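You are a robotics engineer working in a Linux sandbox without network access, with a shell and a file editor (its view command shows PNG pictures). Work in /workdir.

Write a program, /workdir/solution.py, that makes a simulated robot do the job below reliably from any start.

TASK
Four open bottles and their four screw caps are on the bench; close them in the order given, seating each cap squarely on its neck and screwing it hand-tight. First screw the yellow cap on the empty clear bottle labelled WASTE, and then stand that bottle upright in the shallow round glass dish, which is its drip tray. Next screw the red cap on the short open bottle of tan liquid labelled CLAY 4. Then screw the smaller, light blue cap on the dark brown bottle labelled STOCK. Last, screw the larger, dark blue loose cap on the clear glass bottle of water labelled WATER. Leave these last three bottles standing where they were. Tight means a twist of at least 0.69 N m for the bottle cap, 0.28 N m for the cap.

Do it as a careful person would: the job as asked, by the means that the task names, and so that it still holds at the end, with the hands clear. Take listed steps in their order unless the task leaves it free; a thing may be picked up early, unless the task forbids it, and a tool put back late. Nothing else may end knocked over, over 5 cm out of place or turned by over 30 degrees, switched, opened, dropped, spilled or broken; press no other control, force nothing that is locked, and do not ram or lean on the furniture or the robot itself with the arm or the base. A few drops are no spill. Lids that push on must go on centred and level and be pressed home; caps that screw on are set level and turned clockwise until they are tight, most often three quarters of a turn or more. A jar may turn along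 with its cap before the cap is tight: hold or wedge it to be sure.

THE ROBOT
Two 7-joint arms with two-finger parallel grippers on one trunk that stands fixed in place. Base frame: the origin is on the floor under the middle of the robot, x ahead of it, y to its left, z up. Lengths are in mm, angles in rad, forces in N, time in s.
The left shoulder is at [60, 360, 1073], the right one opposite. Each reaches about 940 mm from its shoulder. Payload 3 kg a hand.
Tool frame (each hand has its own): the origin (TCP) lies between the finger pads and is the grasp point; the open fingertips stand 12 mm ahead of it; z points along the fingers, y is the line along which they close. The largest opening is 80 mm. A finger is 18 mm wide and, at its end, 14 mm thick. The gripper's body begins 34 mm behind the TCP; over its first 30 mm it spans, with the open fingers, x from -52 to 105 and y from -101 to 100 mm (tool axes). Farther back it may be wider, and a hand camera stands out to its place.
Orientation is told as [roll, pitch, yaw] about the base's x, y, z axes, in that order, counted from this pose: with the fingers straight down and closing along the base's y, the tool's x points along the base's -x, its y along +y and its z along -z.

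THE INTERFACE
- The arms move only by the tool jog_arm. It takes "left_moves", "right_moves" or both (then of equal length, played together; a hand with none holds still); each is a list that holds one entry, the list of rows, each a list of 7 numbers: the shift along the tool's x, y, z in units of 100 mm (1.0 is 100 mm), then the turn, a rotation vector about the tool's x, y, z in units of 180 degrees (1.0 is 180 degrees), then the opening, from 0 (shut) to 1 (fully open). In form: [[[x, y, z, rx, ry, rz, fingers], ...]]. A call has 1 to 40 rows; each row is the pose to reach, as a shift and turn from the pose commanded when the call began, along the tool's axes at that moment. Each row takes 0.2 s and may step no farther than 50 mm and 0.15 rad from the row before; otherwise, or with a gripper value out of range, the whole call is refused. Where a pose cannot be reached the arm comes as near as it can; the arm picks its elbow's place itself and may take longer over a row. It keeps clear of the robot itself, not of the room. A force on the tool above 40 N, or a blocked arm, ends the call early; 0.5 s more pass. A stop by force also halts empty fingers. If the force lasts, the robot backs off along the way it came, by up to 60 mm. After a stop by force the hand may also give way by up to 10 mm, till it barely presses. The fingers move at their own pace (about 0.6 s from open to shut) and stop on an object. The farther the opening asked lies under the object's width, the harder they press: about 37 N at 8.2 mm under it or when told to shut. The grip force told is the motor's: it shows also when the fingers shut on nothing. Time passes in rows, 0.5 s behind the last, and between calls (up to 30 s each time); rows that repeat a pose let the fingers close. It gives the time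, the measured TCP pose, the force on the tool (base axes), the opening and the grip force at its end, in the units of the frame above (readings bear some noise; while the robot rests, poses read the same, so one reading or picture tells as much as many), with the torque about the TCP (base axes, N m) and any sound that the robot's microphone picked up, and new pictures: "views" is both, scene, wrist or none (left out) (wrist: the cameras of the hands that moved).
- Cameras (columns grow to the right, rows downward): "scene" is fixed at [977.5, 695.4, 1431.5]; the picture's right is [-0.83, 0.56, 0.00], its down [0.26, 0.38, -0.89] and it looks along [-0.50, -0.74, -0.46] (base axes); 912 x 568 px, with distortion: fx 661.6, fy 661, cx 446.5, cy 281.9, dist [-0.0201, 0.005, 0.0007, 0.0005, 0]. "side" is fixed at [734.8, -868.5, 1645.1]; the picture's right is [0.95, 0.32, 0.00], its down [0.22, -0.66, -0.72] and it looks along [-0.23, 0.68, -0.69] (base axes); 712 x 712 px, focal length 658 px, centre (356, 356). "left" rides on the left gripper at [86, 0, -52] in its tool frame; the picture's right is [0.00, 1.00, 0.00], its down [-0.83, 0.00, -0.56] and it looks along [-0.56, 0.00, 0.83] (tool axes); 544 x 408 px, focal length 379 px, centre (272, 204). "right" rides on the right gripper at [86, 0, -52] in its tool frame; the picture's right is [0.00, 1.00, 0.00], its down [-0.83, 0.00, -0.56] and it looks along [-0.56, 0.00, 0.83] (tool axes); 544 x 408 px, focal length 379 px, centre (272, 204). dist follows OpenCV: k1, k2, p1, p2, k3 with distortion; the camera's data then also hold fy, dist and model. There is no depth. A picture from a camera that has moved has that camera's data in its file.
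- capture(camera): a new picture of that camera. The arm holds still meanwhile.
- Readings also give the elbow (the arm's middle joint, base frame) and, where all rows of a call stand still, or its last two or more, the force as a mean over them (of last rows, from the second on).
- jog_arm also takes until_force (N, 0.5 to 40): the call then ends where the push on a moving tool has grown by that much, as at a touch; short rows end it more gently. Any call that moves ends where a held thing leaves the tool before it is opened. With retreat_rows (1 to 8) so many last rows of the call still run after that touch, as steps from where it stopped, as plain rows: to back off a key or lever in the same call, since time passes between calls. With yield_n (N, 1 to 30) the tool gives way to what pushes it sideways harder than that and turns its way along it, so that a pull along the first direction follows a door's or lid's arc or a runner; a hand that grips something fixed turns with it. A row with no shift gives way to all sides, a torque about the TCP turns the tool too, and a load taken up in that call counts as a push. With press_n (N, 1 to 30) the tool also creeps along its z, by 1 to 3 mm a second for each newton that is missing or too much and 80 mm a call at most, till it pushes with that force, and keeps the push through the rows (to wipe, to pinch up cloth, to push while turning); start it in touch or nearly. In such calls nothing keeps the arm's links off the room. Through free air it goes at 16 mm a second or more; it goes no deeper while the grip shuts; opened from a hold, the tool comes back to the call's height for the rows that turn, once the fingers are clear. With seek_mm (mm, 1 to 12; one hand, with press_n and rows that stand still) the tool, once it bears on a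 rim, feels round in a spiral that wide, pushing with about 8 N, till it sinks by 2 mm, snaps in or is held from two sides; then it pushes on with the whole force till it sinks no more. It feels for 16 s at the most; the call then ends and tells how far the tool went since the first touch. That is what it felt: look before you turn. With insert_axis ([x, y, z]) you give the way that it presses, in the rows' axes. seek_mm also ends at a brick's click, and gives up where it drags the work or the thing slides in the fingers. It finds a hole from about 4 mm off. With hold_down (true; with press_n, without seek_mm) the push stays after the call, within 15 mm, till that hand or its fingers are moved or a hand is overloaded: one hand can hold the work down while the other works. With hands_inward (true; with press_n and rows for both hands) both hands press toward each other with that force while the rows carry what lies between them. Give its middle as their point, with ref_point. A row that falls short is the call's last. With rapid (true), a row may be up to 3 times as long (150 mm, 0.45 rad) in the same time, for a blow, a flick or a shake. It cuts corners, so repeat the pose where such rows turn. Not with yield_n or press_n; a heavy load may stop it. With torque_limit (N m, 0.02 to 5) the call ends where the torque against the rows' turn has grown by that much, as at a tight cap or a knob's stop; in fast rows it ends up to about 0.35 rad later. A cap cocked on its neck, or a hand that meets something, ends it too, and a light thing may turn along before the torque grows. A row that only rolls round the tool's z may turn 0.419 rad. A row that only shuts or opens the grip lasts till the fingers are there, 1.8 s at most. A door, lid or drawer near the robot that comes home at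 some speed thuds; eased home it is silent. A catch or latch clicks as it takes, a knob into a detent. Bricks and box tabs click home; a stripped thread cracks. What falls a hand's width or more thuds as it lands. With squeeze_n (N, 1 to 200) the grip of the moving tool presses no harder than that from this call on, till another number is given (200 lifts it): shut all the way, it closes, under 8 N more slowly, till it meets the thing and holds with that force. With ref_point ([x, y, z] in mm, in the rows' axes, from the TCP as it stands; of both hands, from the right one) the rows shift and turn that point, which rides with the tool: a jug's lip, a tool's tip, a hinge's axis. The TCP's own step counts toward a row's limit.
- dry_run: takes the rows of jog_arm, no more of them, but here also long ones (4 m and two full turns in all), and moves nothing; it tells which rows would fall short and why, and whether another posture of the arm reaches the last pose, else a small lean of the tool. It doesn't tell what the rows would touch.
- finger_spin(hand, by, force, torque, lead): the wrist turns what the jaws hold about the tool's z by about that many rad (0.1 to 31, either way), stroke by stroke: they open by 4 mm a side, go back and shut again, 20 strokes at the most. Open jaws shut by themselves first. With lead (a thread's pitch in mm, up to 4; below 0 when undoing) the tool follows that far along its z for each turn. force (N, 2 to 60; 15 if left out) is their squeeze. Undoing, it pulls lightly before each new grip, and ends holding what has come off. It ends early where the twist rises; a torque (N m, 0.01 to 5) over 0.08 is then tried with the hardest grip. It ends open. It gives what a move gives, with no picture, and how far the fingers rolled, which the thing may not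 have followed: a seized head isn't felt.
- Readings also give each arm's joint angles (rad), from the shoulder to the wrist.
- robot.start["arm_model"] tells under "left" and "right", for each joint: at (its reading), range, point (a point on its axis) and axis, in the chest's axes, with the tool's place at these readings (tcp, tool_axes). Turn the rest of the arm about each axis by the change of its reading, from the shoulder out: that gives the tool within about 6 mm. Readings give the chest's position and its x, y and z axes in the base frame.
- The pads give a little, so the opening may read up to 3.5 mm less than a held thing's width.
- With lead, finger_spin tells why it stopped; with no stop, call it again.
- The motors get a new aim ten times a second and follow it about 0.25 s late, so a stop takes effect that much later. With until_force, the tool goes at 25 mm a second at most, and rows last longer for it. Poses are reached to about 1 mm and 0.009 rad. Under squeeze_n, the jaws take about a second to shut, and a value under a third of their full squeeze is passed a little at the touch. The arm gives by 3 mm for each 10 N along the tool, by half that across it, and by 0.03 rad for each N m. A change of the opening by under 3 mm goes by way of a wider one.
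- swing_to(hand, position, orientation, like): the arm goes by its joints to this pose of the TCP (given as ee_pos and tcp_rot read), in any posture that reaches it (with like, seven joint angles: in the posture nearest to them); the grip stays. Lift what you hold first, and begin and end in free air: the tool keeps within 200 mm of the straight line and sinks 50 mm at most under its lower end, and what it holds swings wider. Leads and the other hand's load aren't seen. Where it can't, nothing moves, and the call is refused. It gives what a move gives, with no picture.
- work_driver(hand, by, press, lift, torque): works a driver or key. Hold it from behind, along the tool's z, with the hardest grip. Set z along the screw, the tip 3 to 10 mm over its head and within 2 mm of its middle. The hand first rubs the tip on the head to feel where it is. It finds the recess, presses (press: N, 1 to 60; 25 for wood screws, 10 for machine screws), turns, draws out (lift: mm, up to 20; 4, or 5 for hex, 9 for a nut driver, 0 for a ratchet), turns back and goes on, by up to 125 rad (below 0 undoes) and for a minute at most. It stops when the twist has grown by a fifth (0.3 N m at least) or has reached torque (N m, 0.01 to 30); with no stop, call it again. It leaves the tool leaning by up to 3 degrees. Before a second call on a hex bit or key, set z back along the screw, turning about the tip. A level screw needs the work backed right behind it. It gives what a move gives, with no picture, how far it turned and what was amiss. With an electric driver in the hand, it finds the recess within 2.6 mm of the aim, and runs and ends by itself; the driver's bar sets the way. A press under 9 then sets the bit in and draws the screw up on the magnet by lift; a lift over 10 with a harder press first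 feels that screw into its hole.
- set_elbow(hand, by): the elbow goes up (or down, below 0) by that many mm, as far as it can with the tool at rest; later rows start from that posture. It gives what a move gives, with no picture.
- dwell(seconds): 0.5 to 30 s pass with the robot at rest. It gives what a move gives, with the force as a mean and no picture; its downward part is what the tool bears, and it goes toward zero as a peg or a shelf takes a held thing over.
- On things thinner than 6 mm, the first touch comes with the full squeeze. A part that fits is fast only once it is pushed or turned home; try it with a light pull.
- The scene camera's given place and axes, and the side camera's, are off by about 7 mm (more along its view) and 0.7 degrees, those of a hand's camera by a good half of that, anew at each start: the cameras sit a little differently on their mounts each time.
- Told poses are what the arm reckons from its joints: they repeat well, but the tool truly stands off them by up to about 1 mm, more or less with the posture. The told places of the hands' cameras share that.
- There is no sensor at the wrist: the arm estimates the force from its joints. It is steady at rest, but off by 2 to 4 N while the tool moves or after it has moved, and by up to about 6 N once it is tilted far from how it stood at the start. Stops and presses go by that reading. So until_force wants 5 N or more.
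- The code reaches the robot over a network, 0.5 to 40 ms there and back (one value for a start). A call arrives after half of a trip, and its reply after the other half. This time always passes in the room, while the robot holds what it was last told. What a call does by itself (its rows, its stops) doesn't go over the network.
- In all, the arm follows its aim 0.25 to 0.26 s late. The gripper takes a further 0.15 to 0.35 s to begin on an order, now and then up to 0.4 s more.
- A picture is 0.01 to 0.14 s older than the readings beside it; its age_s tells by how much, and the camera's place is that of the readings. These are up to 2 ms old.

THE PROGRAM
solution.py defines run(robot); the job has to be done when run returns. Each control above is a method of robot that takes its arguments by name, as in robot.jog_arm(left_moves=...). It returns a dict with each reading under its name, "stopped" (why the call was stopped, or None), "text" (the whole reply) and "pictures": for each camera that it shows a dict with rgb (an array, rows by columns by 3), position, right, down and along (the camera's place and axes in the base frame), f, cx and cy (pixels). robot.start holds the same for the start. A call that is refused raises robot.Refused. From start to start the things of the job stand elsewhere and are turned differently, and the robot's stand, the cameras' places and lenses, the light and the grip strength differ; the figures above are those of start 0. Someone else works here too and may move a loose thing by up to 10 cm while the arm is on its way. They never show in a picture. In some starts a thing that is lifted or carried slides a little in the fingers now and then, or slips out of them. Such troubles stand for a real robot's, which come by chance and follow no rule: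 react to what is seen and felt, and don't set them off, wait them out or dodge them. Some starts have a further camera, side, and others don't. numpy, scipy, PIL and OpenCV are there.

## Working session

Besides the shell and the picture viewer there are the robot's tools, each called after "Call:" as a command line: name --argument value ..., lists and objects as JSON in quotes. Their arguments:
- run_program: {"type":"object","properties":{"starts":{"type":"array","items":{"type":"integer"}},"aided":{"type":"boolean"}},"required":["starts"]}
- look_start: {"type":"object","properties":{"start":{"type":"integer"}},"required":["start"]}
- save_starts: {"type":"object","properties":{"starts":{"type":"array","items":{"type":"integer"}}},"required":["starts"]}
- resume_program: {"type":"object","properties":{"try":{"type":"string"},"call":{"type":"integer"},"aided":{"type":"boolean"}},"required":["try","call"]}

Start 0 reads:
time_s: 0.0
left_ee_pos: [537.5, 224.3, 1225.0]
left_tcp_rot: [0.0, 0.002, 0.0]
left_ft_force: [0.0, 0.0, 0.0]
left_moment: [0.0, 0.0, 0.0]
left_gripper_width: 80.1
left_grip_force: 0.1
left_joint angles: [0.147, -0.204, 0.115, 1.901, 0.024, 1.445, 0.257]
left_elbow: [74.9, 347.9, 1399.0]
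right_ee_pos: [514.7, -182.4, 1263.6]
right_tcp_rot: [0.0, 0.0, 0.0]
right_ft_force: [0.0, 0.0, 0.0]
right_moment: [0.0, 0.0, 0.0]
right_gripper_width: 80.1
right_grip_force: 0.0
right_joint angles: [0.216, -0.215, 0.136, 1.813, 0.028, 1.541, 0.349]
right_elbow: [70.0, -345.9, 1398.9]
chest position: [0.0, -0.1, 1073.0]
chest axes: [[1.0, -0.0002, 0.0], [0.0002, 1.0, 0.0], [0.0, 0.0, 1.0]]
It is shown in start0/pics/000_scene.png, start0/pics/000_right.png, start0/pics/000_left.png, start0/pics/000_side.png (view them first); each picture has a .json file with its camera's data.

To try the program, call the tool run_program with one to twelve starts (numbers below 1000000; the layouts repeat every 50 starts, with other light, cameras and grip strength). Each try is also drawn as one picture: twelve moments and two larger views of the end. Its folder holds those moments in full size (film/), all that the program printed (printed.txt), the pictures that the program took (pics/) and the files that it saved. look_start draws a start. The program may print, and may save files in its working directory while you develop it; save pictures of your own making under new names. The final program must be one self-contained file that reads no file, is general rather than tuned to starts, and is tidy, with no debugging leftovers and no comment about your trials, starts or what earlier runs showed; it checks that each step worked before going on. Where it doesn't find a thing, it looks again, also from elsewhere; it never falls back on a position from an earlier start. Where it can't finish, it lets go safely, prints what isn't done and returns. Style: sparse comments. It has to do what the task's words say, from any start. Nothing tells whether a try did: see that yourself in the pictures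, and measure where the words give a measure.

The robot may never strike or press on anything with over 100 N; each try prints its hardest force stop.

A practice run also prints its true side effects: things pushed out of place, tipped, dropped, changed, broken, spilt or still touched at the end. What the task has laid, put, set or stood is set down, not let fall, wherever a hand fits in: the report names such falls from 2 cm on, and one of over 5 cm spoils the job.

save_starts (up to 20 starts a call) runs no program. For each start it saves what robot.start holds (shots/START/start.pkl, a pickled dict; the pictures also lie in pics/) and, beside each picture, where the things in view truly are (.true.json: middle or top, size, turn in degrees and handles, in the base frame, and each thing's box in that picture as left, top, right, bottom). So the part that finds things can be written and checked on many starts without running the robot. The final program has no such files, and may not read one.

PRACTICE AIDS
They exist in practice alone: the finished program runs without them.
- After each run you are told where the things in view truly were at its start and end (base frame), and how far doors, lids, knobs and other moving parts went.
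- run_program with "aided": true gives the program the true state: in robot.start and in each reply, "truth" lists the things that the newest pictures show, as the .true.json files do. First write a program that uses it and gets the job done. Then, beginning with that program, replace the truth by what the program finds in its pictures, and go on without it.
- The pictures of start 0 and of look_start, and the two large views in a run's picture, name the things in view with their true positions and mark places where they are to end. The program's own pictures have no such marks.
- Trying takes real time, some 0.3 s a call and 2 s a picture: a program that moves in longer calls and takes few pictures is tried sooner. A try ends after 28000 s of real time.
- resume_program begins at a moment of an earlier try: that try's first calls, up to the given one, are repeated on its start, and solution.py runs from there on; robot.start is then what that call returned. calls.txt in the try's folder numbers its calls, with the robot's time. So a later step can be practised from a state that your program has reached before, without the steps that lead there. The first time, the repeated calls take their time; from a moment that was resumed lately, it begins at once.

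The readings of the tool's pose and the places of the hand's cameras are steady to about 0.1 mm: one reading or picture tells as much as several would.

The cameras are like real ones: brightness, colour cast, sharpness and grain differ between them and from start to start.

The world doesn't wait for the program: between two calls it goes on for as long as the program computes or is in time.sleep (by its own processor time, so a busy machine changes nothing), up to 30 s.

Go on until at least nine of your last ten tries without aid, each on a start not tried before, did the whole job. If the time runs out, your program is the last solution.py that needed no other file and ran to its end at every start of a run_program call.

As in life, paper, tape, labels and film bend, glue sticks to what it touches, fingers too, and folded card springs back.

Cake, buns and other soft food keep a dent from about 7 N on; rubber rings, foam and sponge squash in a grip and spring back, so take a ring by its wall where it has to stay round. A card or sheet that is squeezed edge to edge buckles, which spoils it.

```bash
cd /workdir; ls -laR . | head -50; cat start0/pics/*.json; nproc; python3 -c "import cv2, scipy, numpy; print(cv2.__version__, scipy.__version__, numpy.__version__)"; pip list 2>/dev/null
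```

```text
.:
total 16
drwxr-xr-x  4 agent agent 4096 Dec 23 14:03 .
drwxr-xr-x 22 root  root  4096 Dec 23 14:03 ..
drwxr-xr-x  2 agent agent 4096 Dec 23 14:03 pics
drwxr-xr-x  3 agent agent 4096 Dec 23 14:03 start0

./pics:
total 8
drwxr-xr-x 2 agent agent 4096 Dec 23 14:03 .
drwxr-xr-x 4 agent agent 4096 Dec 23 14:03 ..

./start0:
total 12
drwxr-xr-x 3 agent agent 4096 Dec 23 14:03 .
drwxr-xr-x 4 agent agent 4096 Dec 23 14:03 ..
drwxr-xr-x 2 agent agent 4096 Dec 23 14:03 pics

./start0/pics:
total 2032
drwxr-xr-x 2 agent agent   4096 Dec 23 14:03 .
drwxr-xr-x 3 agent agent   4096 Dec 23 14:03 ..
-rw-r--r-- 1 agent agent    195 Jan  1  1970 000_left.json
-rw-r--r-- 1 agent agent 289724 Jan  1  1970 000_left.png
-rw-r--r-- 1 agent agent    195 Jan  1  1970 000_right.json
-rw-r--r-- 1 agent agent 356843 Jan  1  1970 000_right.png
-rw-r--r-- 1 agent agent    272 Jan  1  1970 000_scene.json
-rw-r--r-- 1 agent agent 680215 Jan  1  1970 000_scene.png
-rw-r--r-- 1 agent agent    196 Jan  1  1970 000_side.json
-rw-r--r-- 1 agent agent 720587 Jan  1  1970 000_side.png
{"position": [451.4, 224.7, 1277.4], "right": [0.0008, 1.0, -0.0002], "down": [0.8267, -0.0006, 0.5627], "along": [0.5627, -0.0006, -0.8267], "f": 379.0, "cx": 272.0, "cy": 204.0, "age_s": 0.018}{"position": [428.5, -182.4, 1315.9], "right": [0.0005, 1.0, -0.0001], "down": [0.8262, -0.0004, 0.5635], "along": [0.5635, -0.0003, -0.8262], "f": 379.0, "cx": 272.0, "cy": 204.0, "age_s": 0.05}{"position": [977.5, 695.4, 1431.5], "right": [-0.8276, 0.5614, 0.0], "down": [0.2567, 0.3785, -0.8893], "along": [-0.4992, -0.736, -0.4573], "f": 661.6, "cx": 446.5, "cy": 281.9, "fy": 661.0, "dist": [-0.0201, 0.005, 0.0007, 0.0005, 0], "model": "radial", "age_s": 0.043}{"position": [734.8, -868.5, 1645.1], "right": [0.9478, 0.3189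, 0.0], "down": [0.2215, -0.6584, -0.7193], "along": [-0.2294, 0.6818, -0.6947], "f": 658.0, "cx": 356.0, "cy": 356.0, "age_s": 0.039}2
4.12.0 1.16.1 2.3.5
```

View /workdir/start0/pics/000_scene.png

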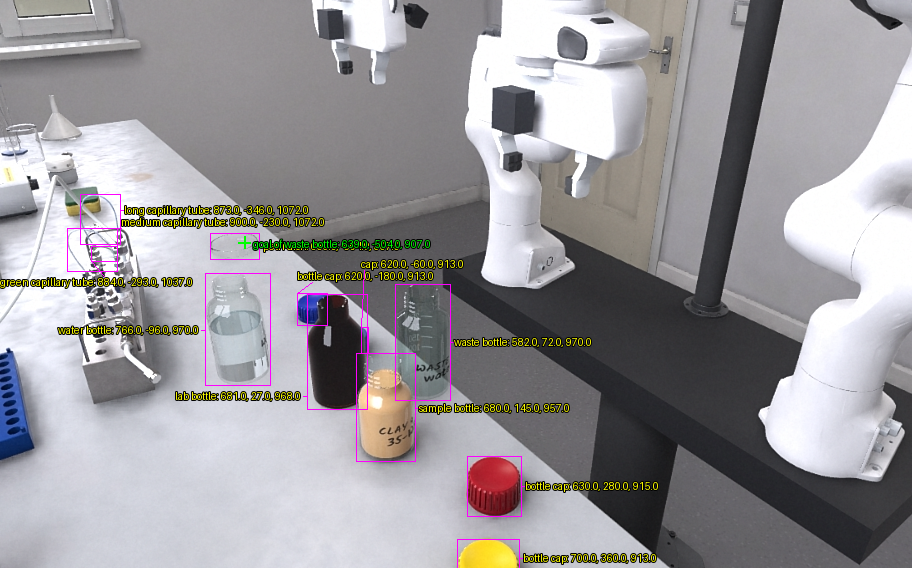

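View /workdir/start0/pics/000_side.png

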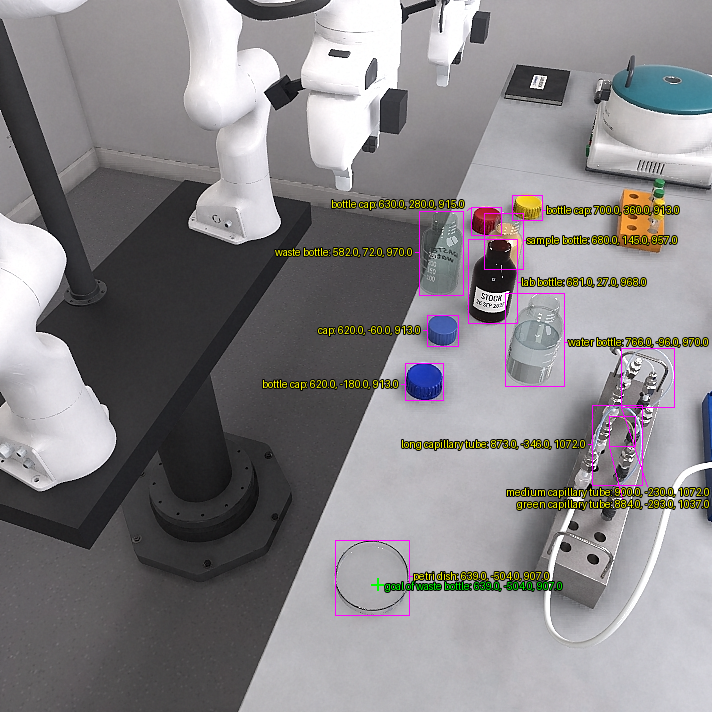

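View /workdir/start0/pics/000_left.png

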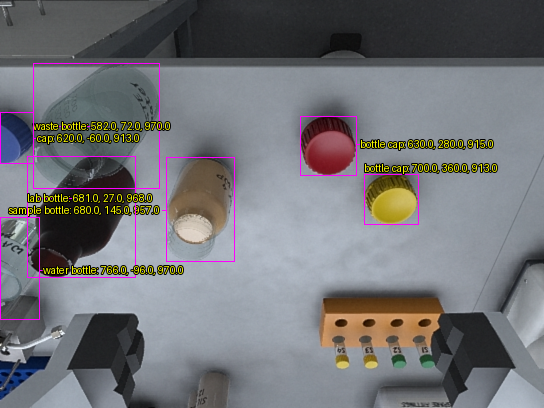

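View /workdir/start0/pics/000_right.png

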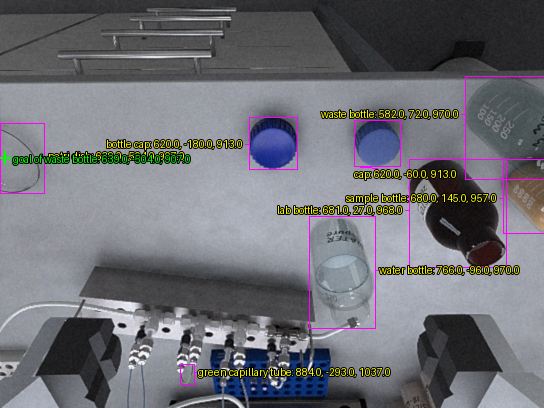

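Call:
save_starts --starts '[0,1,2,3,4,5,6,7,8,9,10,11,12,13,14,15,16,17,18,19]'

```text
shots/0: start.pkl, pics/000_scene.true.json, pics/000_right.true.json, pics/000_left.true.json, pics/000_side.true.json
shots/1: start.pkl, pics/000_scene.true.json, pics/000_right.true.json, pics/000_left.true.json, pics/000_side.true.json
shots/2: start.pkl, pics/000_scene.true.json, pics/000_right.true.json, pics/000_left.true.json, pics/000_side.true.json
shots/3: start.pkl, pics/000_scene.true.json, pics/000_right.true.json, pics/000_left.true.json, pics/000_side.true.json
shots/4: start.pkl, pics/000_scene.true.json, pics/000_right.true.json, pics/000_left.true.json, pics/000_side.true.json
shots/5: start.pkl, pics/000_scene.true.json, pics/000_right.true.json, pics/000_left.true.json, pics/000_side.true.json
shots/6: start.pkl, pics/000_scene.true.json, pics/000_right.true.json, pics/000_left.true.json, pics/000_side.true.json
shots/7: start.pkl, pics/000_scene.true.json, pics/000_right.true.json, pics/000_left.true.json, pics/000_side.true.json
shots/8: start.pkl, pics/000_scene.true.json, pics/000_right.true.json, pics/000_left.true.json, pics/000_side.true.json
shots/9: start.pkl, pics/000_scene.true.json, pics/000_right.true.json, pics/000_left.true.json, pics/000_side.true.json
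shots/10: start.pkl, pics/000_scene.true.json, pics/000_right.true.json, pics/000_left.true.json, pics/000_side.true.json
shots/11: start.pkl, pics/000_scene.true.json, pics/000_right.true.json, pics/000_left.true.json, pics/000_side.true.json
shots/12: start.pkl, pics/000_scene.true.json, pics/000_right.true.json, pics/000_left.true.json, pics/000_side.true.json
shots/13: start.pkl, pics/000_scene.true.json, pics/000_right.true.json, pics/000_left.true.json, pics/000_side.true.json
shots/14: start.pkl, pics/000_scene.true.json, pics/000_right.true.json, pics/000_left.true.json, pics/000_side.true.json
shots/15: start.pkl, pics/000_scene.true.json, pics/000_right.true.json, pics/000_left.true.json, pics/000_side.true.json
shots/16: start.pkl, pics/000_scene.true.json, pics/000_right.true.json, pics/000_left.true.json, pics/000_side.true.json
shots/17: start.pkl, pics/000_scene.true.json, pics/000_right.true.json, pics/000_left.true.json, pics/000_side.true.json
shots/18: start.pkl, pics/000_scene.true.json, pics/000_right.true.json, pics/000_left.true.json, pics/000_side.true.json
shots/19: start.pkl, pics/000_scene.true.json, pics/000_right.true.json, pics/000_left.true.json, pics/000_side.true.json
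```

```bash
cd /workdir; ls shots/0 shots/0/pics; cat shots/0/pics/000_side.true.json; echo; python3 -c "
import pickle
s=pickle.load(open('shots/0/start.pkl','rb'))
for k,v in s.items():
    if k=='pictures':
        for c,p in v.items(): print(c,{a:(b.shape if a=='rgb' else b) for a,b in p.items()})
    else: print(k,repr(v))
"
```

```text
shots/0:
pics
start.pkl

shots/0/pics:
000_left.json
000_left.png
000_left.true.json
000_right.json
000_right.png
000_right.true.json
000_scene.json
000_scene.png
000_scene.true.json
000_side.json
000_side.png
000_side.true.json
{"time_s": 0.0, "things": [{"name": "waste bottle", "centre": [582.0, 72.0, 970.0], "size": [70.0, 70.0, 140.0], "yaw": -176.0, "tilt": 0, "foot_top_z": [900.0, 1040.0], "box": [419, 211, 463, 295]}, {"name": "petri dish", "centre": [639.0, -504.0, 907.0], "size": [88.0, 88.0, 14.0], "yaw": -153.0, "tilt": 0, "foot_top_z": [900.0, 914.0], "box": [335, 540, 409, 615]}, {"name": "sample bottle", "centre": [680.0, 145.0, 957.0], "size": [64.0, 64.0, 114.0], "yaw": -172.0, "tilt": 0, "foot_top_z": [900.0, 1014.0], "box": [484, 213, 523, 269]}, {"name": "lab bottle", "centre": [681.0, 27.0, 968.0], "size": [70.0, 70.0, 136.0], "yaw": 8.0, "tilt": 0, "foot_top_z": [900.0, 1036.0], "box": [468, 239, 517, 323]}, {"name": "water bottle", "centre": [766.0, -96.0, 970.0], "size": [70.0, 70.0, 140.0], "yaw": -94.0, "tilt": 0, "foot_top_z": [900.0, 1040.0], "box": [505, 293, 564, 386]}, {"name": "bottle cap", "centre": [630.0, 280.0, 915.0], "size": [57.0, 54.0, 31.0], "yaw": -90.0, "tilt": 0, "foot_top_z": [900.0, 931.0], "box": [471, 207, 501, 235]}, {"name": "bottle cap", "centre": [620.0, -180.0, 913.0], "size": [57.0, 54.0, 26.0], "yaw": -90.0, "tilt": 0, "foot_top_z": [900.0, 926.0], "box": [405, 363, 443, 400]},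 {"name": "bottle cap", "centre": [700.0, 360.0, 913.0], "size": [57.0, 54.0, 26.0], "yaw": -90.0, "tilt": 0, "foot_top_z": [900.0, 926.0], "box": [512, 195, 542, 220]}, {"name": "cap", "centre": [620.0, -60.0, 913.0], "size": [47.0, 47.0, 26.0], "yaw": -90.0, "tilt": 0, "foot_top_z": [900.0, 926.0], "box": [427, 315, 458, 346]}, {"name": "medium capillary tube", "centre": [900.0, -230.0, 1072.0], "corners": [[923.0, -243.0, 1081.0], [880.0, -212.0, 1082.0], [876.0, -226.0, 1035.0], [919.0, -248.0, 1052.0]], "top_z": 1101.0, "box": [621, 348, 674, 407]}, {"name": "long capillary tube", "centre": [873.0, -346.0, 1072.0], "corners": [[893.0, -361.0, 1066.0], [853.0, -326.0, 1092.0], [850.0, -343.0, 1040.0], [886.0, -368.0, 1023.0]], "top_z": 1107.0, "box": [592, 405, 642, 485]}, {"name": "green capillary tube", "centre": [884.0, -293.0, 1037.0], "corners": [[896.0, -304.0, 1027.0], [867.0, -284.0, 1032.0], [867.0, -284.0, 1032.0], [896.0, -306.0, 1022.0]], "top_z": 1045.0, "box": [609, 416, 635, 446]}]}
stopped None
text 'time_s: 0.0\nleft_ee_pos: [537.5, 224.3, 1225.0]\nleft_tcp_rot: [0.0, 0.002, 0.0]\nleft_ft_force: [0.0, 0.0, 0.0]\nleft_moment: [0.0, 0.0, 0.0]\nleft_gripper_width: 80.1\nleft_grip_force: 0.1\nleft_joint angles: [0.147, -0.204, 0.115, 1.901, 0.024, 1.445, 0.257]\nleft_elbow: [74.9, 347.9, 1399.0]\nright_ee_pos: [514.7, -182.4, 1263.6]\nright_tcp_rot: [0.0, 0.0, 0.0]\nright_ft_force: [0.0, 0.0, 0.0]\nright_moment: [0.0, 0.0, 0.0]\nright_gripper_width: 80.1\nright_grip_force: 0.0\nright_joint angles: [0.216, -0.215, 0.136, 1.813, 0.028, 1.541, 0.349]\nright_elbow: [70.0, -345.9, 1398.9]\nchest position: [0.0, -0.1, 1073.0]\nchest axes: [[1.0, -0.0002, 0.0], [0.0002, 1.0, 0.0], [0.0, 0.0, 1.0]]'
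time_s 0.0
left_ee_pos [537.5, 224.3, 1225.0]
left_tcp_rot [0.0, 0.002, 0.0]
left_ft_force [0.0, 0.0, 0.0]
left_moment [0.0, 0.0, 0.0]
left_gripper_width 80.1
left_grip_force 0.1
left_joint angles [0.147, -0.204, 0.115, 1.901, 0.024, 1.445, 0.257]
left_elbow [74.9, 347.9, 1399.0]
right_ee_pos [514.7, -182.4, 1263.6]
right_tcp_rot [0.0, 0.0, 0.0]
right_ft_force [0.0, 0.0, 0.0]
right_moment [0.0, 0.0, 0.0]
right_gripper_width 80.1
right_grip_force 0.0
right_joint angles [0.216, -0.215, 0.136, 1.813, 0.028, 1.541, 0.349]
right_elbow [70.0, -345.9, 1398.9]
chest position [0.0, -0.1, 1073.0]
chest axes [[1.0, -0.0002, 0.0], [0.0002, 1.0, 0.0], [0.0, 0.0, 1.0]]
scene {'position': array([ 977.5,  695.4, 1431.5]), 'right': array([-0.8276,  0.5614,  0.    ]), 'down': array([ 0.2567,  0.3785, -0.8893]), 'along': array([-0.4992, -0.736 , -0.4573]), 'f': 661.6, 'cx': 446.5, 'cy': 281.9, 'fy': 661.0, 'dist': array([-0.0201,  0.005 ,  0.0007,  0.0005,  0.    ]), 'model': 'radial', 'age_s': 0.043, 'rgb': (568, 912, 3)}
right {'position': array([ 428.5, -182.4, 1315.9]), 'right': array([ 5.e-04,  1.e+00, -1.e-04]), 'down': array([ 8.262e-01, -4.000e-04,  5.635e-01]), 'along': array([ 5.635e-01, -3.000e-04, -8.262e-01]), 'f': 379.0, 'cx': 272.0, 'cy': 204.0, 'age_s': 0.05, 'rgb': (408, 544, 3)}
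left {'position': array([ 451.4,  224.7, 1277.4]), 'right': array([ 8.e-04,  1.e+00, -2.e-04]), 'down': array([ 8.267e-01, -6.000e-04,  5.627e-01]), 'along': array([ 5.627e-01, -6.000e-04, -8.267e-01]), 'f': 379.0, 'cx': 272.0, 'cy': 204.0, 'age_s': 0.018, 'rgb': (408, 544, 3)}
side {'position': array([ 734.8, -868.5, 1645.1]), 'right': array([0.9478, 0.3189, 0.    ]), 'down': array([ 0.2215, -0.6584, -0.7193]), 'along': array([-0.2294,  0.6818, -0.6947]), 'f': 658.0, 'cx': 356.0, 'cy': 356.0, 'age_s': 0.039, 'rgb': (712, 712, 3)}
arm_model {'left': {'at': [0.14713, -0.2042, 0.11572, 1.90084, 0.02391, 1.44461, 0.25709], 'range': [[-2.86234, 2.86234], [-1.72788, 1.72788], [-2.86234, 2.86234], [0.10472, 3.03687], [-2.86234, 2.86234], [-0.57596, 3.12414], [-3.64774, 2.07694]], 'point': [[60.0, 360.0, 0.0], [60.0, 360.0, 0.0], [-3.4, 369.4, 309.4], [74.6, 348.2, 326.1], [452.6, 246.7, 359.2], [452.6, 246.7, 359.2], [537.6, 224.3, 252.1]], 'axis': [[0.0, 0.0, -1.0], [0.1466, 0.9892, 0.0], [0.2005, -0.0297, -0.9792], [0.2574, 0.966, 0.0234], [-0.9592, 0.2526, 0.1268], [0.2546, 0.9671, -0.0003], [0.001, 0.0, 1.0]], 'slides': [False, False, False, False, False, False, False], 'tcp': [537.5, 224.3, 152.1], 'tool_axes': [[-1.0, 0.0004, 0.001], [0.0004, 1.0, 0.0], [-0.001, 0.0, -1.0]]}, 'right': {'at': [0.21677, -0.21502, 0.13579, 1.81305, 0.0288, 1.54147, 0.34872], 'range': [[-2.86234, 2.86234], [-1.72788, 1.72788], [-2.86234, 2.86234], [0.10472, 3.03687], [-2.86234, 2.86234], [-0.57596, 3.12414], [-3.64774, 2.07694]], 'point': [[60.0, -360.0, 0.0], [60.0, -360.0, 0.0], [-5.9, -374.5, 308.7], [69.7, -346.4, 326.2], [431.9, -212.2, 397.5], [431.9, -212.2, 397.5], [514.6, -182.2, 290.5]], 'axis': [[0.0, 0.0, 1.0], [-0.2151, 0.9766, 0.0], [-0.2085, -0.0459, 0.977], [-0.3423, 0.9392,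 -0.0289], [0.9394, 0.3415, -0.029], [-0.3416, 0.9398, -0.0001], [0.0003, 0.0, -1.0]], 'slides': [False, False, False, False, False, False, False], 'tcp': [514.7, -182.2, 190.5], 'tool_axes': [[-1.0, 0.0, -0.0003], [0.0, 1.0, 0.0], [0.0003, 0.0, -1.0]]}}
```

Call:
save_starts --starts '[20,21,22,23,24,25,26,27,28,29]'

```text
shots/20: start.pkl, pics/000_scene.true.json, pics/000_right.true.json, pics/000_left.true.json, pics/000_side.true.json
shots/21: start.pkl, pics/000_scene.true.json, pics/000_right.true.json, pics/000_left.true.json, pics/000_side.true.json
shots/22: start.pkl, pics/000_scene.true.json, pics/000_right.true.json, pics/000_left.true.json, pics/000_side.true.json
shots/23: start.pkl, pics/000_scene.true.json, pics/000_right.true.json, pics/000_left.true.json, pics/000_side.true.json
shots/24: start.pkl, pics/000_scene.true.json, pics/000_right.true.json, pics/000_left.true.json, pics/000_side.true.json
shots/25: start.pkl, pics/000_scene.true.json, pics/000_right.true.json, pics/000_left.true.json, pics/000_side.true.json
shots/26: start.pkl, pics/000_scene.true.json, pics/000_right.true.json, pics/000_left.true.json, pics/000_side.true.json
shots/27: start.pkl, pics/000_scene.true.json, pics/000_right.true.json, pics/000_left.true.json, pics/000_side.true.json
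shots/28: start.pkl, pics/000_scene.true.json, pics/000_right.true.json, pics/000_left.true.json, pics/000_side.true.json
shots/29: start.pkl, pics/000_scene.true.json, pics/000_right.true.json, pics/000_left.true.json, pics/000_side.true.json
```

```bash
cd /workdir; cat > summ.py <<'E'
import json,glob,pickle,sys,os
for s in sorted(int(x) for x in os.listdir('shots')):
    st=pickle.load(open(f'shots/{s}/start.pkl','rb'))
    T={}
    for f in glob.glob(f'shots/{s}/pics/*.true.json'):
        for t in json.load(open(f))['things']:
            T[(t['name'],tuple(t['centre']))]=t
    print('---',s,list(st['pictures']),st['left_ee_pos'],st['right_ee_pos'],st['chest position'],st['pictures']['scene']['position'], st['pictures']['left']['rgb'].shape, st['pictures']['left']['f'])
    print('   ', '; '.join(f"{k[0]} {[int(x) for x in k[1]]} {[int(x) for x in t.get('size',[])]} {t.get('tilt') or ''}" for k,t in sorted(T.items()) if 'capil' not in k[0] or 'long' in k[0]))
E
python3 summ.py
```

```text
--- 0 ['scene', 'right', 'left', 'side'] [537.5, 224.3, 1225.0] [514.7, -182.4, 1263.6] [0.0, -0.1, 1073.0] [ 977.5  695.4 1431.5] (408, 544, 3) 379.0
    bottle cap [620, -180, 913] [57, 54, 26] ; bottle cap [630, 280, 915] [57, 54, 31] ; bottle cap [700, 360, 913] [57, 54, 26] ; cap [620, -60, 913] [47, 47, 26] ; lab bottle [681, 27, 968] [70, 70, 136] ; long capillary tube [873, -346, 1072] [] ; petri dish [639, -504, 907] [88, 88, 14] ; sample bottle [680, 145, 957] [64, 64, 114] ; waste bottle [582, 72, 970] [70, 70, 140] ; water bottle [766, -96, 970] [70, 70, 140] 
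--- 1 ['scene', 'right', 'left', 'side'] [607.8, 172.7, 1186.8] [538.2, -254.2, 1185.9] [0.0, 0.0, 1073.0] [  56.2 -903.4 1239.2] (408, 544, 3) 379.0
    bottle cap [620, -230, 913] [57, 54, 26] ; bottle cap [630, 230, 915] [57, 54, 31] ; bottle cap [700, 310, 913] [57, 54, 26] ; cap [620, -110, 913] [47, 47, 26] ; gas manifold [871, -265, 994] [318, 65, 93] 1; lab bottle [686, -30, 968] [70, 70, 136] ; long capillary tube [873, -396, 1072] [] ; petri dish [638, -538, 907] [88, 88, 14] ; sample bottle [799, 155, 957] [64, 64, 114] ; tube cap [939, 270, 966] [19, 19, 10] ; vial head [897, -357, 995] [16, 17, 54] ; vial head [911, -297, 1000] [19, 17, 66] 1; waste bottle [613, 88, 970] [70, 70, 140] ; water bottle [725, -191, 970] [70, 70, 140] 
--- 2 ['scene', 'right', 'left', 'side'] [515.4, 190.7, 1219.7] [536.1, -256.3, 1174.5] [-0.2, -0.1, 1073.1] [1263.9  470.4 1387. ] (408, 544, 3) 379.0
    bottle cap [620, -230, 913] [57, 54, 26] ; bottle cap [630, 230, 915] [57, 54, 31] ; bottle cap [700, 310, 913] [57, 54, 26] ; cap [620, -110, 913] [47, 47, 26] ; gas manifold [871, -265, 994] [318, 65, 93] 1; lab bottle [785, 52, 968] [70, 70, 136] ; long capillary tube [873, -396, 1072] [] ; petri dish [695, -542, 907] [88, 88, 14] ; sample bottle [770, 150, 957] [64, 64, 114] ; vial head [897, -357, 995] [16, 17, 54] ; vial head [911, -297, 1000] [19, 17, 66] 1; vial head [919, -233, 998] [17, 18, 61] 1; waste bottle [587, 4, 970] [70, 70, 140] ; water bottle [701, -208, 970] [70, 70, 140] 
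--- 3 ['scene', 'right', 'left', 'side'] [617.9, 235.7, 1267.9] [568.5, -312.1, 1249.0] [-0.1, -0.2, 1072.9] [ -158.6 -1136.8  1505.2] (408, 544, 3) 379.0
    bottle cap [620, -230, 913] [57, 54, 26] ; bottle cap [630, 230, 915] [57, 54, 31] ; bottle cap [700, 310, 913] [57, 54, 26] ; cap [620, -110, 913] [47, 47, 26] ; gas manifold [871, -265, 994] [318, 65, 93] 1; lab bottle [707, -15, 968] [70, 70, 136] ; long capillary tube [873, -396, 1072] [] ; petri dish [613, -544, 907] [88, 88, 14] ; sample bottle [749, 102, 957] [64, 64, 114] ; vial head [886, -418, 995] [16, 16, 55] ; vial head [897, -357, 995] [16, 17, 54] ; vial head [911, -297, 1000] [19, 17, 66] 1; waste bottle [656, 136, 970] [70, 70, 140] ; water bottle [727, -188, 970] [70, 70, 140] 
--- 4 ['scene', 'right', 'left', 'side'] [482.5, 195.1, 1197.8] [623.8, -230.3, 1235.3] [0.0, 0.0, 1073.1] [  132.4 -1075.4  1386.3] (408, 544, 3) 379.0
    bottle cap [620, -180, 913] [57, 54, 26] ; bottle cap [630, 280, 915] [57, 54, 31] ; cap [620, -60, 913] [47, 47, 26] ; gas manifold [871, -215, 994] [318, 65, 93] 1; lab bottle [740, 15, 968] [70, 70, 136] ; long capillary tube [873, -346, 1072] [] ; petri dish [624, -310, 907] [88, 88, 14] ; sample bottle [787, 195, 957] [64, 64, 114] ; vial head [886, -368, 995] [16, 16, 55] ; vial head [897, -307, 995] [16, 17, 54] ; vial head [911, -247, 1000] [19, 17, 66] 1; vial head [919, -183, 998] [17, 18, 61] 1; waste bottle [658, 177, 970] [70, 70, 140] ; water bottle [753, -89, 970] [70, 70, 140] 
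--- 5 ['scene', 'right', 'left', 'side'] [641.1, 240.1, 1174.6] [505.2, -307.5, 1268.3] [0.2, 0.1, 1073.0] [  -7.4 -905.3 1235. ] (408, 544, 3) 379.0
    bottle cap [620, -230, 913] [57, 54, 26] ; bottle cap [630, 230, 915] [57, 54, 31] ; bottle cap [700, 310, 913] [57, 54, 26] ; lab bottle [633, -24, 968] [70, 70, 136] ; petri dish [703, -551, 907] [88, 88, 14] ; sample bottle [766, 97, 957] [64, 64, 114] ; sample tube [939, 270, 936] [16, 16, 65] ; sample tube [939, 310, 936] [16, 16, 65] ; sample tube [939, 350, 936] [16, 16, 65] ; tube cap [939, 270, 966] [19, 19, 10] ; tube cap [939, 310, 966] [19, 19, 10] ; tube cap [939, 350, 966] [19, 19, 10] ; tube cap [939, 390, 966] [19, 19, 10] ; tube stand [920, 330, 915] [170, 80, 30] ; waste bottle [645, 111, 970] [70, 70, 140] ; water bottle [660, -364, 970] [70, 70, 140] 
--- 6 ['scene', 'right', 'left', 'side'] [520.9, 149.1, 1198.5] [497.2, -184.1, 1274.9] [0.1, -0.0, 1072.9] [ 920.2 -957.  1371.9] (408, 544, 3) 379.0
    bottle cap [670, -230, 913] [57, 54, 26] ; bottle cap [680, 230, 915] [57, 54, 31] ; bottle cap [750, 310, 913] [57, 54, 26] ; cap [670, -110, 913] [47, 47, 26] ; lab bottle [750, -23, 968] [70, 70, 136] ; petri dish [731, -481, 907] [88, 88, 14] ; sample bottle [840, 135, 957] [64, 64, 114] ; waste bottle [642, 41, 970] [70, 70, 140] ; water bottle [816, -144, 970] [70, 70, 140] 
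--- 7 ['scene', 'right', 'left', 'side'] [473.8, 102.9, 1264.7] [468.2, -266.1, 1264.0] [0.0, -0.0, 1073.1] [  728.8 -1028.7  1270.6] (408, 544, 3) 379.0
    bottle cap [570, -280, 913] [57, 54, 26] ; bottle cap [580, 180, 915] [57, 54, 31] ; bottle cap [650, 260, 913] [57, 54, 26] ; cap [570, -160, 913] [47, 47, 26] ; lab bottle [728, -6, 968] [70, 70, 136] ; long capillary tube [823, -446, 1072] [] ; petri dish [655, -507, 907] [88, 88, 14] ; sample bottle [632, 81, 957] [64, 64, 114] ; waste bottle [542, -36, 970] [70, 70, 140] ; water bottle [663, -144, 970] [70, 70, 140] 
--- 8 ['scene', 'right', 'left', 'side'] [572.0, 295.0, 1273.1] [519.4, -200.8, 1266.7] [0.1, -0.2, 1073.0] [  16.   661.3 1331.7] (408, 544, 3) 379.0
    bottle cap [570, -180, 913] [57, 54, 26] ; bottle cap [580, 280, 915] [57, 54, 31] ; bottle cap [650, 360, 913] [57, 54, 26] ; cap [570, -60, 913] [47, 47, 26] ; gas manifold [821, -215, 994] [318, 65, 93] 1; lab bottle [720, 86, 968] [70, 70, 136] ; long capillary tube [823, -346, 1072] [] ; petri dish [616, -516, 907] [88, 88, 14] ; sample bottle [720, 200, 957] [64, 64, 114] ; tube cap [889, 320, 966] [19, 19, 10] ; vial head [847, -307, 995] [16, 17, 54] ; vial head [861, -247, 1000] [19, 17, 66] 1; waste bottle [590, 120, 970] [70, 70, 140] ; water bottle [718, -22, 970] [70, 70, 140] 
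--- 9 ['scene', 'right', 'left', 'side'] [538.3, 205.4, 1265.9] [521.5, -300.2, 1193.2] [-0.2, -0.1, 1073.0] [  476.5 -1097.7  1334.6] (408, 544, 3) 379.0
    bottle cap [570, -230, 913] [57, 54, 26] ; bottle cap [580, 230, 915] [57, 54, 31] ; bottle cap [650, 310, 913] [57, 54, 26] ; cap [570, -110, 913] [47, 47, 26] ; gas manifold [821, -265, 994] [318, 65, 93] 1; lab bottle [707, -134, 968] [70, 70, 136] ; long capillary tube [823, -396, 1072] [] ; petri dish [674, -568, 907] [88, 88, 14] ; sample bottle [643, 153, 957] [64, 64, 114] ; vial head [836, -418, 995] [16, 16, 55] ; vial head [847, -357, 995] [16, 17, 54] ; vial head [861, -297, 1000] [19, 17, 66] 1; waste bottle [654, -19, 970] [70, 70, 140] ; water bottle [650, -321, 970] [70, 70, 140] 
--- 10 ['scene', 'right', 'left', 'side'] [298.2, 420.2, 1180.4] [480.8, 65.2, 1218.3] [-0.0, 0.1, 1073.1] [1285.5  393.7 1240.7] (408, 544, 3) 379.0
    bottle cap [205, 714, 913] [57, 54, 26] ; bottle cap [212, 608, 915] [57, 54, 31] ; bottle cap [530, 276, 913] [57, 54, 26] ; cap [445, 361, 913] [47, 47, 26] ; lab bottle [522, 515, 968] [70, 70, 136] ; petri dish [673, 136, 907] [88, 88, 14] ; sample bottle [393, 632, 957] [64, 64, 114] ; waste bottle [343, 461, 970] [70, 70, 140] ; water bottle [590, 323, 970] [70, 70, 140] 
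--- 11 ['scene', 'right', 'left', 'side'] [629.3, 204.1, 1202.9] [502.7, -304.4, 1191.2] [-0.2, -0.2, 1073.2] [1060.8 -830.8 1391.8] (408, 544, 3) 379.0
    bottle cap [620, -230, 913] [57, 54, 26] ; bottle cap [630, 230, 915] [57, 54, 31] ; bottle cap [700, 310, 913] [57, 54, 26] ; cap [620, -110, 913] [47, 47, 26] ; lab bottle [721, -110, 968] [70, 70, 136] ; long capillary tube [873, -396, 1072] [] ; petri dish [608, -504, 907] [88, 88, 14] ; sample bottle [710, 134, 957] [64, 64, 114] ; sample tube [939, 270, 936] [16, 16, 65] ; tube cap [939, 270, 966] [19, 19, 10] ; tube cap [939, 310, 966] [19, 19, 10] ; tube cap [939, 350, 966] [19, 19, 10] ; waste bottle [594, 126, 970] [70, 70, 140] ; water bottle [709, -303, 970] [70, 70, 140] 
--- 12 ['scene', 'right', 'left', 'side'] [631.6, 246.3, 1207.7] [535.2, -282.6, 1258.7] [-0.1, -0.0, 1073.2] [ -66.3 -760.3 1396.2] (408, 544, 3) 379.0
    bottle cap [570, -180, 913] [57, 54, 26] ; bottle cap [580, 280, 915] [57, 54, 31] ; bottle cap [650, 360, 913] [57, 54, 26] ; lab bottle [726, 79, 968] [70, 70, 136] ; long capillary tube [823, -346, 1072] [] ; petri dish [640, -486, 907] [88, 88, 14] ; sample bottle [584, 157, 957] [64, 64, 114] ; sample tube [889, 320, 936] [16, 16, 65] ; sample tube [889, 360, 936] [16, 16, 65] ; tube cap [889, 320, 966] [19, 19, 10] ; tube cap [889, 360, 966] [19, 19, 10] ; tube cap [889, 400, 966] [19, 19, 10] ; waste bottle [662, -27, 970] [70, 70, 140] ; water bottle [699, -190, 970] [70, 70, 140] 
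--- 13 ['scene', 'right', 'left', 'side'] [629.1, 274.3, 1192.6] [582.1, -288.5, 1206.5] [-0.1, 0.1, 1073.1] [  53.7 -740.8 1362. ] (408, 544, 3) 379.0
    bottle cap [620, -280, 913] [57, 54, 26] ; bottle cap [630, 180, 915] [57, 54, 31] ; bottle cap [700, 260, 913] [57, 54, 26] ; cap [620, -160, 913] [47, 47, 26] ; centrifuge mains switch [796, 485, 941] [] ; gas manifold [871, -315, 994] [318, 65, 93] 1; lab bottle [784, -8, 968] [70, 70, 136] ; long capillary tube [873, -446, 1072] [] ; petri dish [677, -427, 907] [88, 88, 14] ; sample bottle [770, 100, 957] [64, 64, 114] ; tube cap [939, 260, 966] [19, 19, 10] ; tube cap [939, 300, 966] [19, 19, 10] ; waste bottle [654, 85, 970] [70, 70, 140] ; water bottle [739, -242, 970] [70, 70, 140] 
--- 14 ['scene', 'right', 'left', 'side'] [473.3, 107.0, 1229.3] [532.6, -371.3, 1179.6] [-0.0, -0.0, 1072.9] [  789.7 -1109.7  1250.9] (408, 544, 3) 379.0
    bottle cap [620, -280, 913] [57, 54, 26] ; bottle cap [630, 180, 915] [57, 54, 31] ; bottle cap [700, 260, 913] [57, 54, 26] ; cap [620, -160, 913] [47, 47, 26] ; gas manifold [872, -315, 994] [318, 65, 93] 1; lab bottle [599, -71, 968] [70, 70, 136] ; long capillary tube [873, -446, 1072] [] ; petri dish [694, -577, 907] [88, 88, 14] ; sample bottle [755, 105, 957] [64, 64, 114] ; vial head [887, -468, 995] [16, 16, 55] ; vial head [897, -407, 995] [16, 17, 54] ; vial head [911, -346, 1000] [19, 17, 66] 1; waste bottle [755, -9, 970] [70, 70, 140] ; water bottle [747, -361, 970] [70, 70, 140] 
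--- 15 ['scene', 'right', 'left', 'side'] [464.0, 141.4, 1268.8] [470.0, -363.3, 1216.7] [0.1, 0.1, 1072.8] [ 920.9  710.9 1310.8] (408, 544, 3) 379.0
    bottle cap [670, -280, 913] [57, 54, 26] ; bottle cap [680, 180, 915] [57, 54, 31] ; cap [670, -160, 913] [47, 47, 26] ; lab bottle [782, -128, 968] [70, 70, 136] ; petri dish [776, -589, 907] [88, 88, 14] ; sample bottle [750, 97, 957] [64, 64, 114] ; waste bottle [638, -11, 970] [70, 70, 140] ; water bottle [647, -402, 970] [70, 70, 140] 
--- 16 ['scene', 'right', 'left', 'side'] [541.7, 291.2, 1211.7] [513.9, -247.8, 1239.7] [-0.0, 0.2, 1072.9] [  72.9 -849.1 1241.1] (408, 544, 3) 379.0
    bottle cap [670, -230, 913] [57, 54, 26] ; bottle cap [680, 230, 915] [57, 54, 31] ; bottle cap [750, 310, 913] [57, 54, 26] ; cap [670, -110, 913] [47, 47, 26] ; lab bottle [803, 61, 968] [70, 70, 136] ; petri dish [765, -480, 907] [88, 88, 14] ; sample bottle [820, 150, 957] [64, 64, 114] ; waste bottle [664, 92, 970] [70, 70, 140] ; water bottle [661, -28, 970] [70, 70, 140] 
--- 17 ['scene', 'right', 'left', 'side'] [568.5, 243.3, 1251.3] [558.1, -146.6, 1236.7] [0.2, 0.0, 1072.9] [1085.4 -724.7 1240.9] (408, 544, 3) 379.0
    bottle cap [620, -180, 913] [57, 54, 26] ; bottle cap [630, 280, 915] [57, 54, 31] ; bottle cap [700, 360, 913] [57, 54, 26] ; cap [620, -60, 913] [47, 47, 26] ; gas manifold [871, -215, 994] [318, 65, 93] 1; lab bottle [771, 50, 968] [70, 70, 136] ; long capillary tube [873, -346, 1072] [] ; petri dish [698, -309, 907] [88, 88, 14] ; sample bottle [607, 158, 957] [64, 64, 114] ; vial head [897, -307, 995] [16, 17, 54] ; vial head [911, -247, 1000] [19, 17, 66] 1; vial head [919, -183, 998] [17, 18, 61] 1; waste bottle [666, 52, 970] [70, 70, 140] ; water bottle [737, -83, 970] [70, 70, 140] 
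--- 18 ['scene', 'right', 'left', 'side'] [606.7, 330.2, 1172.9] [623.6, -195.3, 1238.8] [-0.0, 0.2, 1072.9] [  891.9 -1001.4  1435. ] (408, 544, 3) 379.0
    bottle cap [620, -180, 913] [57, 54, 26] ; bottle cap [630, 280, 915] [57, 54, 31] ; bottle cap [700, 360, 913] [57, 54, 26] ; cap [620, -60, 913] [47, 47, 26] ; gas manifold [871, -215, 994] [318, 65, 93] 1; lab bottle [791, 37, 968] [70, 70, 136] ; long capillary tube [873, -346, 1072] [] ; petri dish [761, -115, 907] [88, 88, 14] ; sample bottle [777, 171, 957] [64, 64, 114] ; vial head [897, -307, 995] [16, 17, 54] ; vial head [911, -247, 1000] [19, 17, 66] 1; vial head [919, -183, 998] [17, 18, 61] 1; waste bottle [678, 174, 970] [70, 70, 140] ; water bottle [643, 24, 970] [70, 70, 140] 
--- 19 ['scene', 'right', 'left', 'side'] [566.2, 207.6, 1241.5] [483.5, -219.8, 1182.9] [0.2, 0.1, 1073.1] [1115.8  573.2 1302.8] (408, 544, 3) 379.0
    bottle cap [620, -280, 913] [57, 54, 26] ; bottle cap [630, 180, 915] [57, 54, 31] ; bottle cap [700, 260, 913] [57, 54, 26] ; cap [620, -160, 913] [47, 47, 26] ; lab bottle [725, -84, 968] [70, 70, 136] ; petri dish [707, -427, 907] [88, 88, 14] ; sample bottle [736, 47, 957] [64, 64, 114] ; waste bottle [599, 77, 970] [70, 70, 140] ; water bottle [747, -294, 970] [70, 70, 140] 
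--- 20 ['scene', 'right', 'left', 'side'] [501.1, 172.7, 1196.5] [537.5, -236.7, 1279.9] [0.1, 0.0, 1073.1] [ 987.   719.2 1275.6] (408, 544, 3) 379.0
    bottle cap [620, -230, 913] [57, 54, 26] ; bottle cap [630, 230, 915] [57, 54, 31] ; bottle cap [700, 310, 913] [57, 54, 26] ; cap [620, -110, 913] [47, 47, 26] ; lab bottle [783, -31, 968] [70, 70, 136] ; long capillary tube [873, -396, 1072] [] ; petri dish [714, -465, 907] [88, 88, 14] ; sample bottle [753, 137, 957] [64, 64, 114] ; waste bottle [585, 84, 970] [70, 70, 140] ; water bottle [637, -337, 970] [70, 70, 140] 
--- 21 ['scene', 'right', 'left', 'side'] [611.2, 173.1, 1185.9] [611.9, -290.1, 1185.6] [0.2, -0.0, 1073.1] [ 110.5  692.6 1274.7] (408, 544, 3) 379.0
    bottle cap [620, -230, 913] [57, 54, 26] ; bottle cap [630, 230, 915] [57, 54, 31] ; bottle cap [700, 310, 913] [57, 54, 26] ; cap [620, -110, 913] [47, 47, 26] ; gas manifold [871, -265, 994] [318, 65, 93] 1; lab bottle [709, -130, 968] [70, 70, 136] ; long capillary tube [873, -396, 1072] [] ; petri dish [749, -395, 907] [88, 88, 14] ; sample bottle [659, 132, 957] [64, 64, 114] ; vial head [886, -418, 995] [16, 16, 55] ; vial head [897, -357, 995] [16, 17, 54] ; vial head [911, -297, 1000] [19, 17, 66] 1; waste bottle [654, 15, 970] [70, 70, 140] ; water bottle [716, -259, 970] [70, 70, 140] 
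--- 22 ['scene', 'right', 'left', 'side'] [514.4, 199.9, 1202.1] [493.8, -236.2, 1192.7] [0.1, 0.1, 1072.8] [1292.5 -442.8 1402.5] (408, 544, 3) 379.0
    bottle cap [570, -230, 913] [57, 54, 26] ; bottle cap [580, 230, 915] [57, 54, 31] ; bottle cap [650, 310, 913] [57, 54, 26] ; cap [570, -110, 913] [47, 47, 26] ; gas manifold [821, -265, 994] [318, 65, 93] 1; lab bottle [582, 114, 968] [70, 70, 136] ; long capillary tube [823, -396, 1072] [] ; petri dish [591, -412, 907] [88, 88, 14] ; sample bottle [740, 106, 957] [64, 64, 114] ; vial head [847, -357, 995] [16, 17, 54] ; vial head [861, -297, 1000] [19, 17, 66] 1; vial head [869, -233, 998] [17, 18, 61] 1; waste bottle [605, 14, 970] [70, 70, 140] ; water bottle [696, -245, 970] [70, 70, 140] 
--- 23 ['scene', 'right', 'left', 'side'] [619.7, 272.2, 1209.2] [494.0, -228.8, 1212.8] [-0.2, 0.2, 1073.1] [1095.2 -958.5 1255.5] (408, 544, 3) 379.0
    bottle cap [620, -230, 913] [57, 54, 26] ; bottle cap [630, 230, 915] [57, 54, 31] ; bottle cap [700, 310, 913] [57, 54, 26] ; cap [620, -110, 913] [47, 47, 26] ; centrifuge mains switch [796, 535, 941] [] ; lab bottle [725, -76, 968] [70, 70, 136] ; petri dish [745, -558, 907] [88, 88, 14] ; sample bottle [751, 85, 957] [64, 64, 114] ; sample tube [939, 270, 936] [16, 16, 65] ; sample tube [939, 310, 936] [16, 16, 65] ; tube cap [939, 270, 966] [19, 19, 10] ; tube cap [939, 310, 966] [19, 19, 10] ; tube cap [939, 350, 966] [19, 19, 10] ; tube cap [939, 390, 966] [19, 19, 10] ; waste bottle [578, 77, 970] [70, 70, 140] ; water bottle [749, -218, 970] [70, 70, 140] 
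--- 24 ['scene', 'right', 'left', 'side'] [572.5, 189.8, 1241.3] [538.4, -198.2, 1253.5] [-0.0, 0.1, 1072.9] [1110.7 -763.1 1425.3] (408, 544, 3) 379.0
    bottle cap [620, -230, 913] [57, 54, 26] ; bottle cap [630, 230, 915] [57, 54, 31] ; bottle cap [700, 310, 913] [57, 54, 26] ; cap [620, -110, 913] [47, 47, 26] ; gas manifold [871, -265, 994] [318, 65, 93] 1; lab bottle [702, -40, 968] [70, 70, 136] ; long capillary tube [873, -396, 1072] [] ; petri dish [657, -456, 907] [88, 88, 14] ; sample bottle [770, 150, 957] [64, 64, 114] ; waste bottle [665, 112, 970] [70, 70, 140] ; water bottle [745, -197, 970] [70, 70, 140] 
--- 25 ['scene', 'right', 'left', 'side'] [606.2, 196.3, 1226.6] [619.0, -259.3, 1179.5] [-0.3, 0.0, 1073.0] [  32.8 -852.5 1238. ] (408, 544, 3) 379.0
    bottle cap [620, -230, 913] [57, 54, 26] ; bottle cap [630, 230, 915] [57, 54, 31] ; bottle cap [700, 310, 913] [57, 54, 26] ; cap [620, -110, 913] [47, 47, 26] ; gas manifold [872, -265, 994] [318, 65, 93] 1; lab bottle [741, -30, 968] [70, 70, 136] ; long capillary tube [873, -396, 1072] [] ; petri dish [715, -480, 907] [88, 88, 14] ; sample bottle [789, 118, 957] [64, 64, 114] ; vial head [897, -357, 995] [16, 17, 54] ; vial head [911, -296, 1000] [19, 17, 66] 1; vial head [919, -233, 998] [17, 18, 61] 1; waste bottle [680, 134, 970] [70, 70, 140] ; water bottle [720, -261, 970] [70, 70, 140] 
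--- 26 ['scene', 'right', 'left', 'side'] [508.0, 155.5, 1189.9] [564.9, -314.7, 1238.6] [0.1, 0.0, 1073.0] [  813.8 -1128.   1356.9] (408, 544, 3) 379.0
    bottle cap [620, -280, 913] [57, 54, 26] ; bottle cap [630, 180, 915] [57, 54, 31] ; bottle cap [700, 260, 913] [57, 54, 26] ; cap [620, -160, 913] [47, 47, 26] ; gas manifold [871, -315, 994] [318, 65, 93] 1; lab bottle [728, -104, 968] [70, 70, 136] ; long capillary tube [873, -446, 1072] [] ; petri dish [734, -612, 907] [88, 88, 14] ; sample bottle [777, 38, 957] [64, 64, 114] ; vial head [897, -407, 995] [16, 17, 54] ; vial head [910, -347, 1000] [19, 17, 66] 1; vial head [919, -283, 998] [17, 18, 61] 1; waste bottle [610, 23, 970] [70, 70, 140] ; water bottle [750, -261, 970] [70, 70, 140] 
--- 27 ['scene', 'right', 'left', 'side'] [590.2, 173.3, 1238.4] [583.0, -333.9, 1183.1] [0.1, 0.1, 1073.0] [  95.9 -970.5 1232.3] (408, 544, 3) 379.0
    bottle cap [570, -230, 913] [57, 54, 26] ; bottle cap [580, 230, 915] [57, 54, 31] ; cap [570, -110, 913] [47, 47, 26] ; gas manifold [822, -265, 994] [318, 65, 93] 1; glass vial [848, -357, 958] [12, 12, 32] ; lab bottle [564, -23, 968] [70, 70, 136] ; long capillary tube [823, -396, 1072] [] ; petri dish [625, -536, 907] [88, 88, 14] ; sample bottle [702, 119, 957] [64, 64, 114] ; vial head [837, -418, 995] [16, 16, 55] ; vial head [847, -357, 995] [16, 17, 54] ; vial head [861, -296, 1000] [19, 17, 66] 1; waste bottle [732, 9, 970] [70, 70, 140] ; water bottle [737, -98, 970] [70, 70, 140] 
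--- 28 ['scene', 'right', 'left', 'side'] [630.6, 215.0, 1237.1] [489.0, -199.0, 1258.1] [-0.0, -0.2, 1072.8] [ 965.2 -795.6 1375.6] (408, 544, 3) 379.0
    bottle cap [670, -230, 913] [57, 54, 26] ; bottle cap [680, 230, 915] [57, 54, 31] ; bottle cap [750, 310, 913] [57, 54, 26] ; cap [670, -110, 913] [47, 47, 26] ; lab bottle [841, 17, 968] [70, 70, 136] ; petri dish [687, -357, 907] [88, 88, 14] ; sample bottle [741, 132, 957] [64, 64, 114] ; waste bottle [717, -26, 970] [70, 70, 140] ; water bottle [803, -199, 970] [70, 70, 140] 
--- 29 ['scene', 'right', 'left', 'side'] [564.4, 98.4, 1215.7] [572.4, -265.6, 1197.3] [0.2, -0.1, 1073.1] [  61.8 -773.  1395.1] (408, 544, 3) 379.0
    bottle cap [570, -280, 913] [57, 54, 26] ; bottle cap [580, 180, 915] [57, 54, 31] ; bottle cap [650, 260, 913] [57, 54, 26] ; cap [570, -160, 913] [47, 47, 26] ; gas manifold [822, -315, 994] [318, 65, 93] 1; lab bottle [671, -88, 968] [70, 70, 136] ; long capillary tube [823, -446, 1072] [] ; petri dish [567, -425, 907] [88, 88, 14] ; sample bottle [718, 73, 957] [64, 64, 114] ; vial head [847, -407, 995] [16, 17, 54] ; vial head [861, -346, 1000] [19, 17, 66] 1; vial head [869, -283, 998] [17, 18, 61] 1; waste bottle [602, 57, 970] [70, 70, 140] ; water bottle [688, -363, 970] [70, 70, 140] 
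```

```bash
cd /workdir; cat > mont.py <<'E'
import sys,cv2,numpy as np
def mont(files,out,cols,w=None):
    ims=[cv2.imread(f) if isinstance(f,str) else f for f in files]
    if w: ims=[cv2.resize(i,(w,int(i.shape[0]*w/i.shape[1])),interpolation=cv2.INTER_AREA if w<i.shape[1] else cv2.INTER_CUBIC) for i in ims]
    H=max(i.shape[0] for i in ims);W=max(i.shape[1] for i in ims)
    rows=(len(ims)+cols-1)//cols
    M=np.zeros((rows*H,cols*W,3),np.uint8)
    for k,i in enumerate(ims):
        M[k//cols*H:k//cols*H+i.shape[0],k%cols*W:k%cols*W+i.shape[1]]=i
    cv2.imwrite(out,M)
if __name__=='__main__':
    mont(sys.argv[4:],sys.argv[1],int(sys.argv[2]),int(sys.argv[3]) or None)
E
mkdir -p v; python3 mont.py v/a.png 2 0 shots/10/pics/000_{scene,side,left,right}.png
python3 mont.py v/b.png 3 640 shots/{1,2,3,4,5,6}/pics/000_side.png
```

```text
(no output)
```

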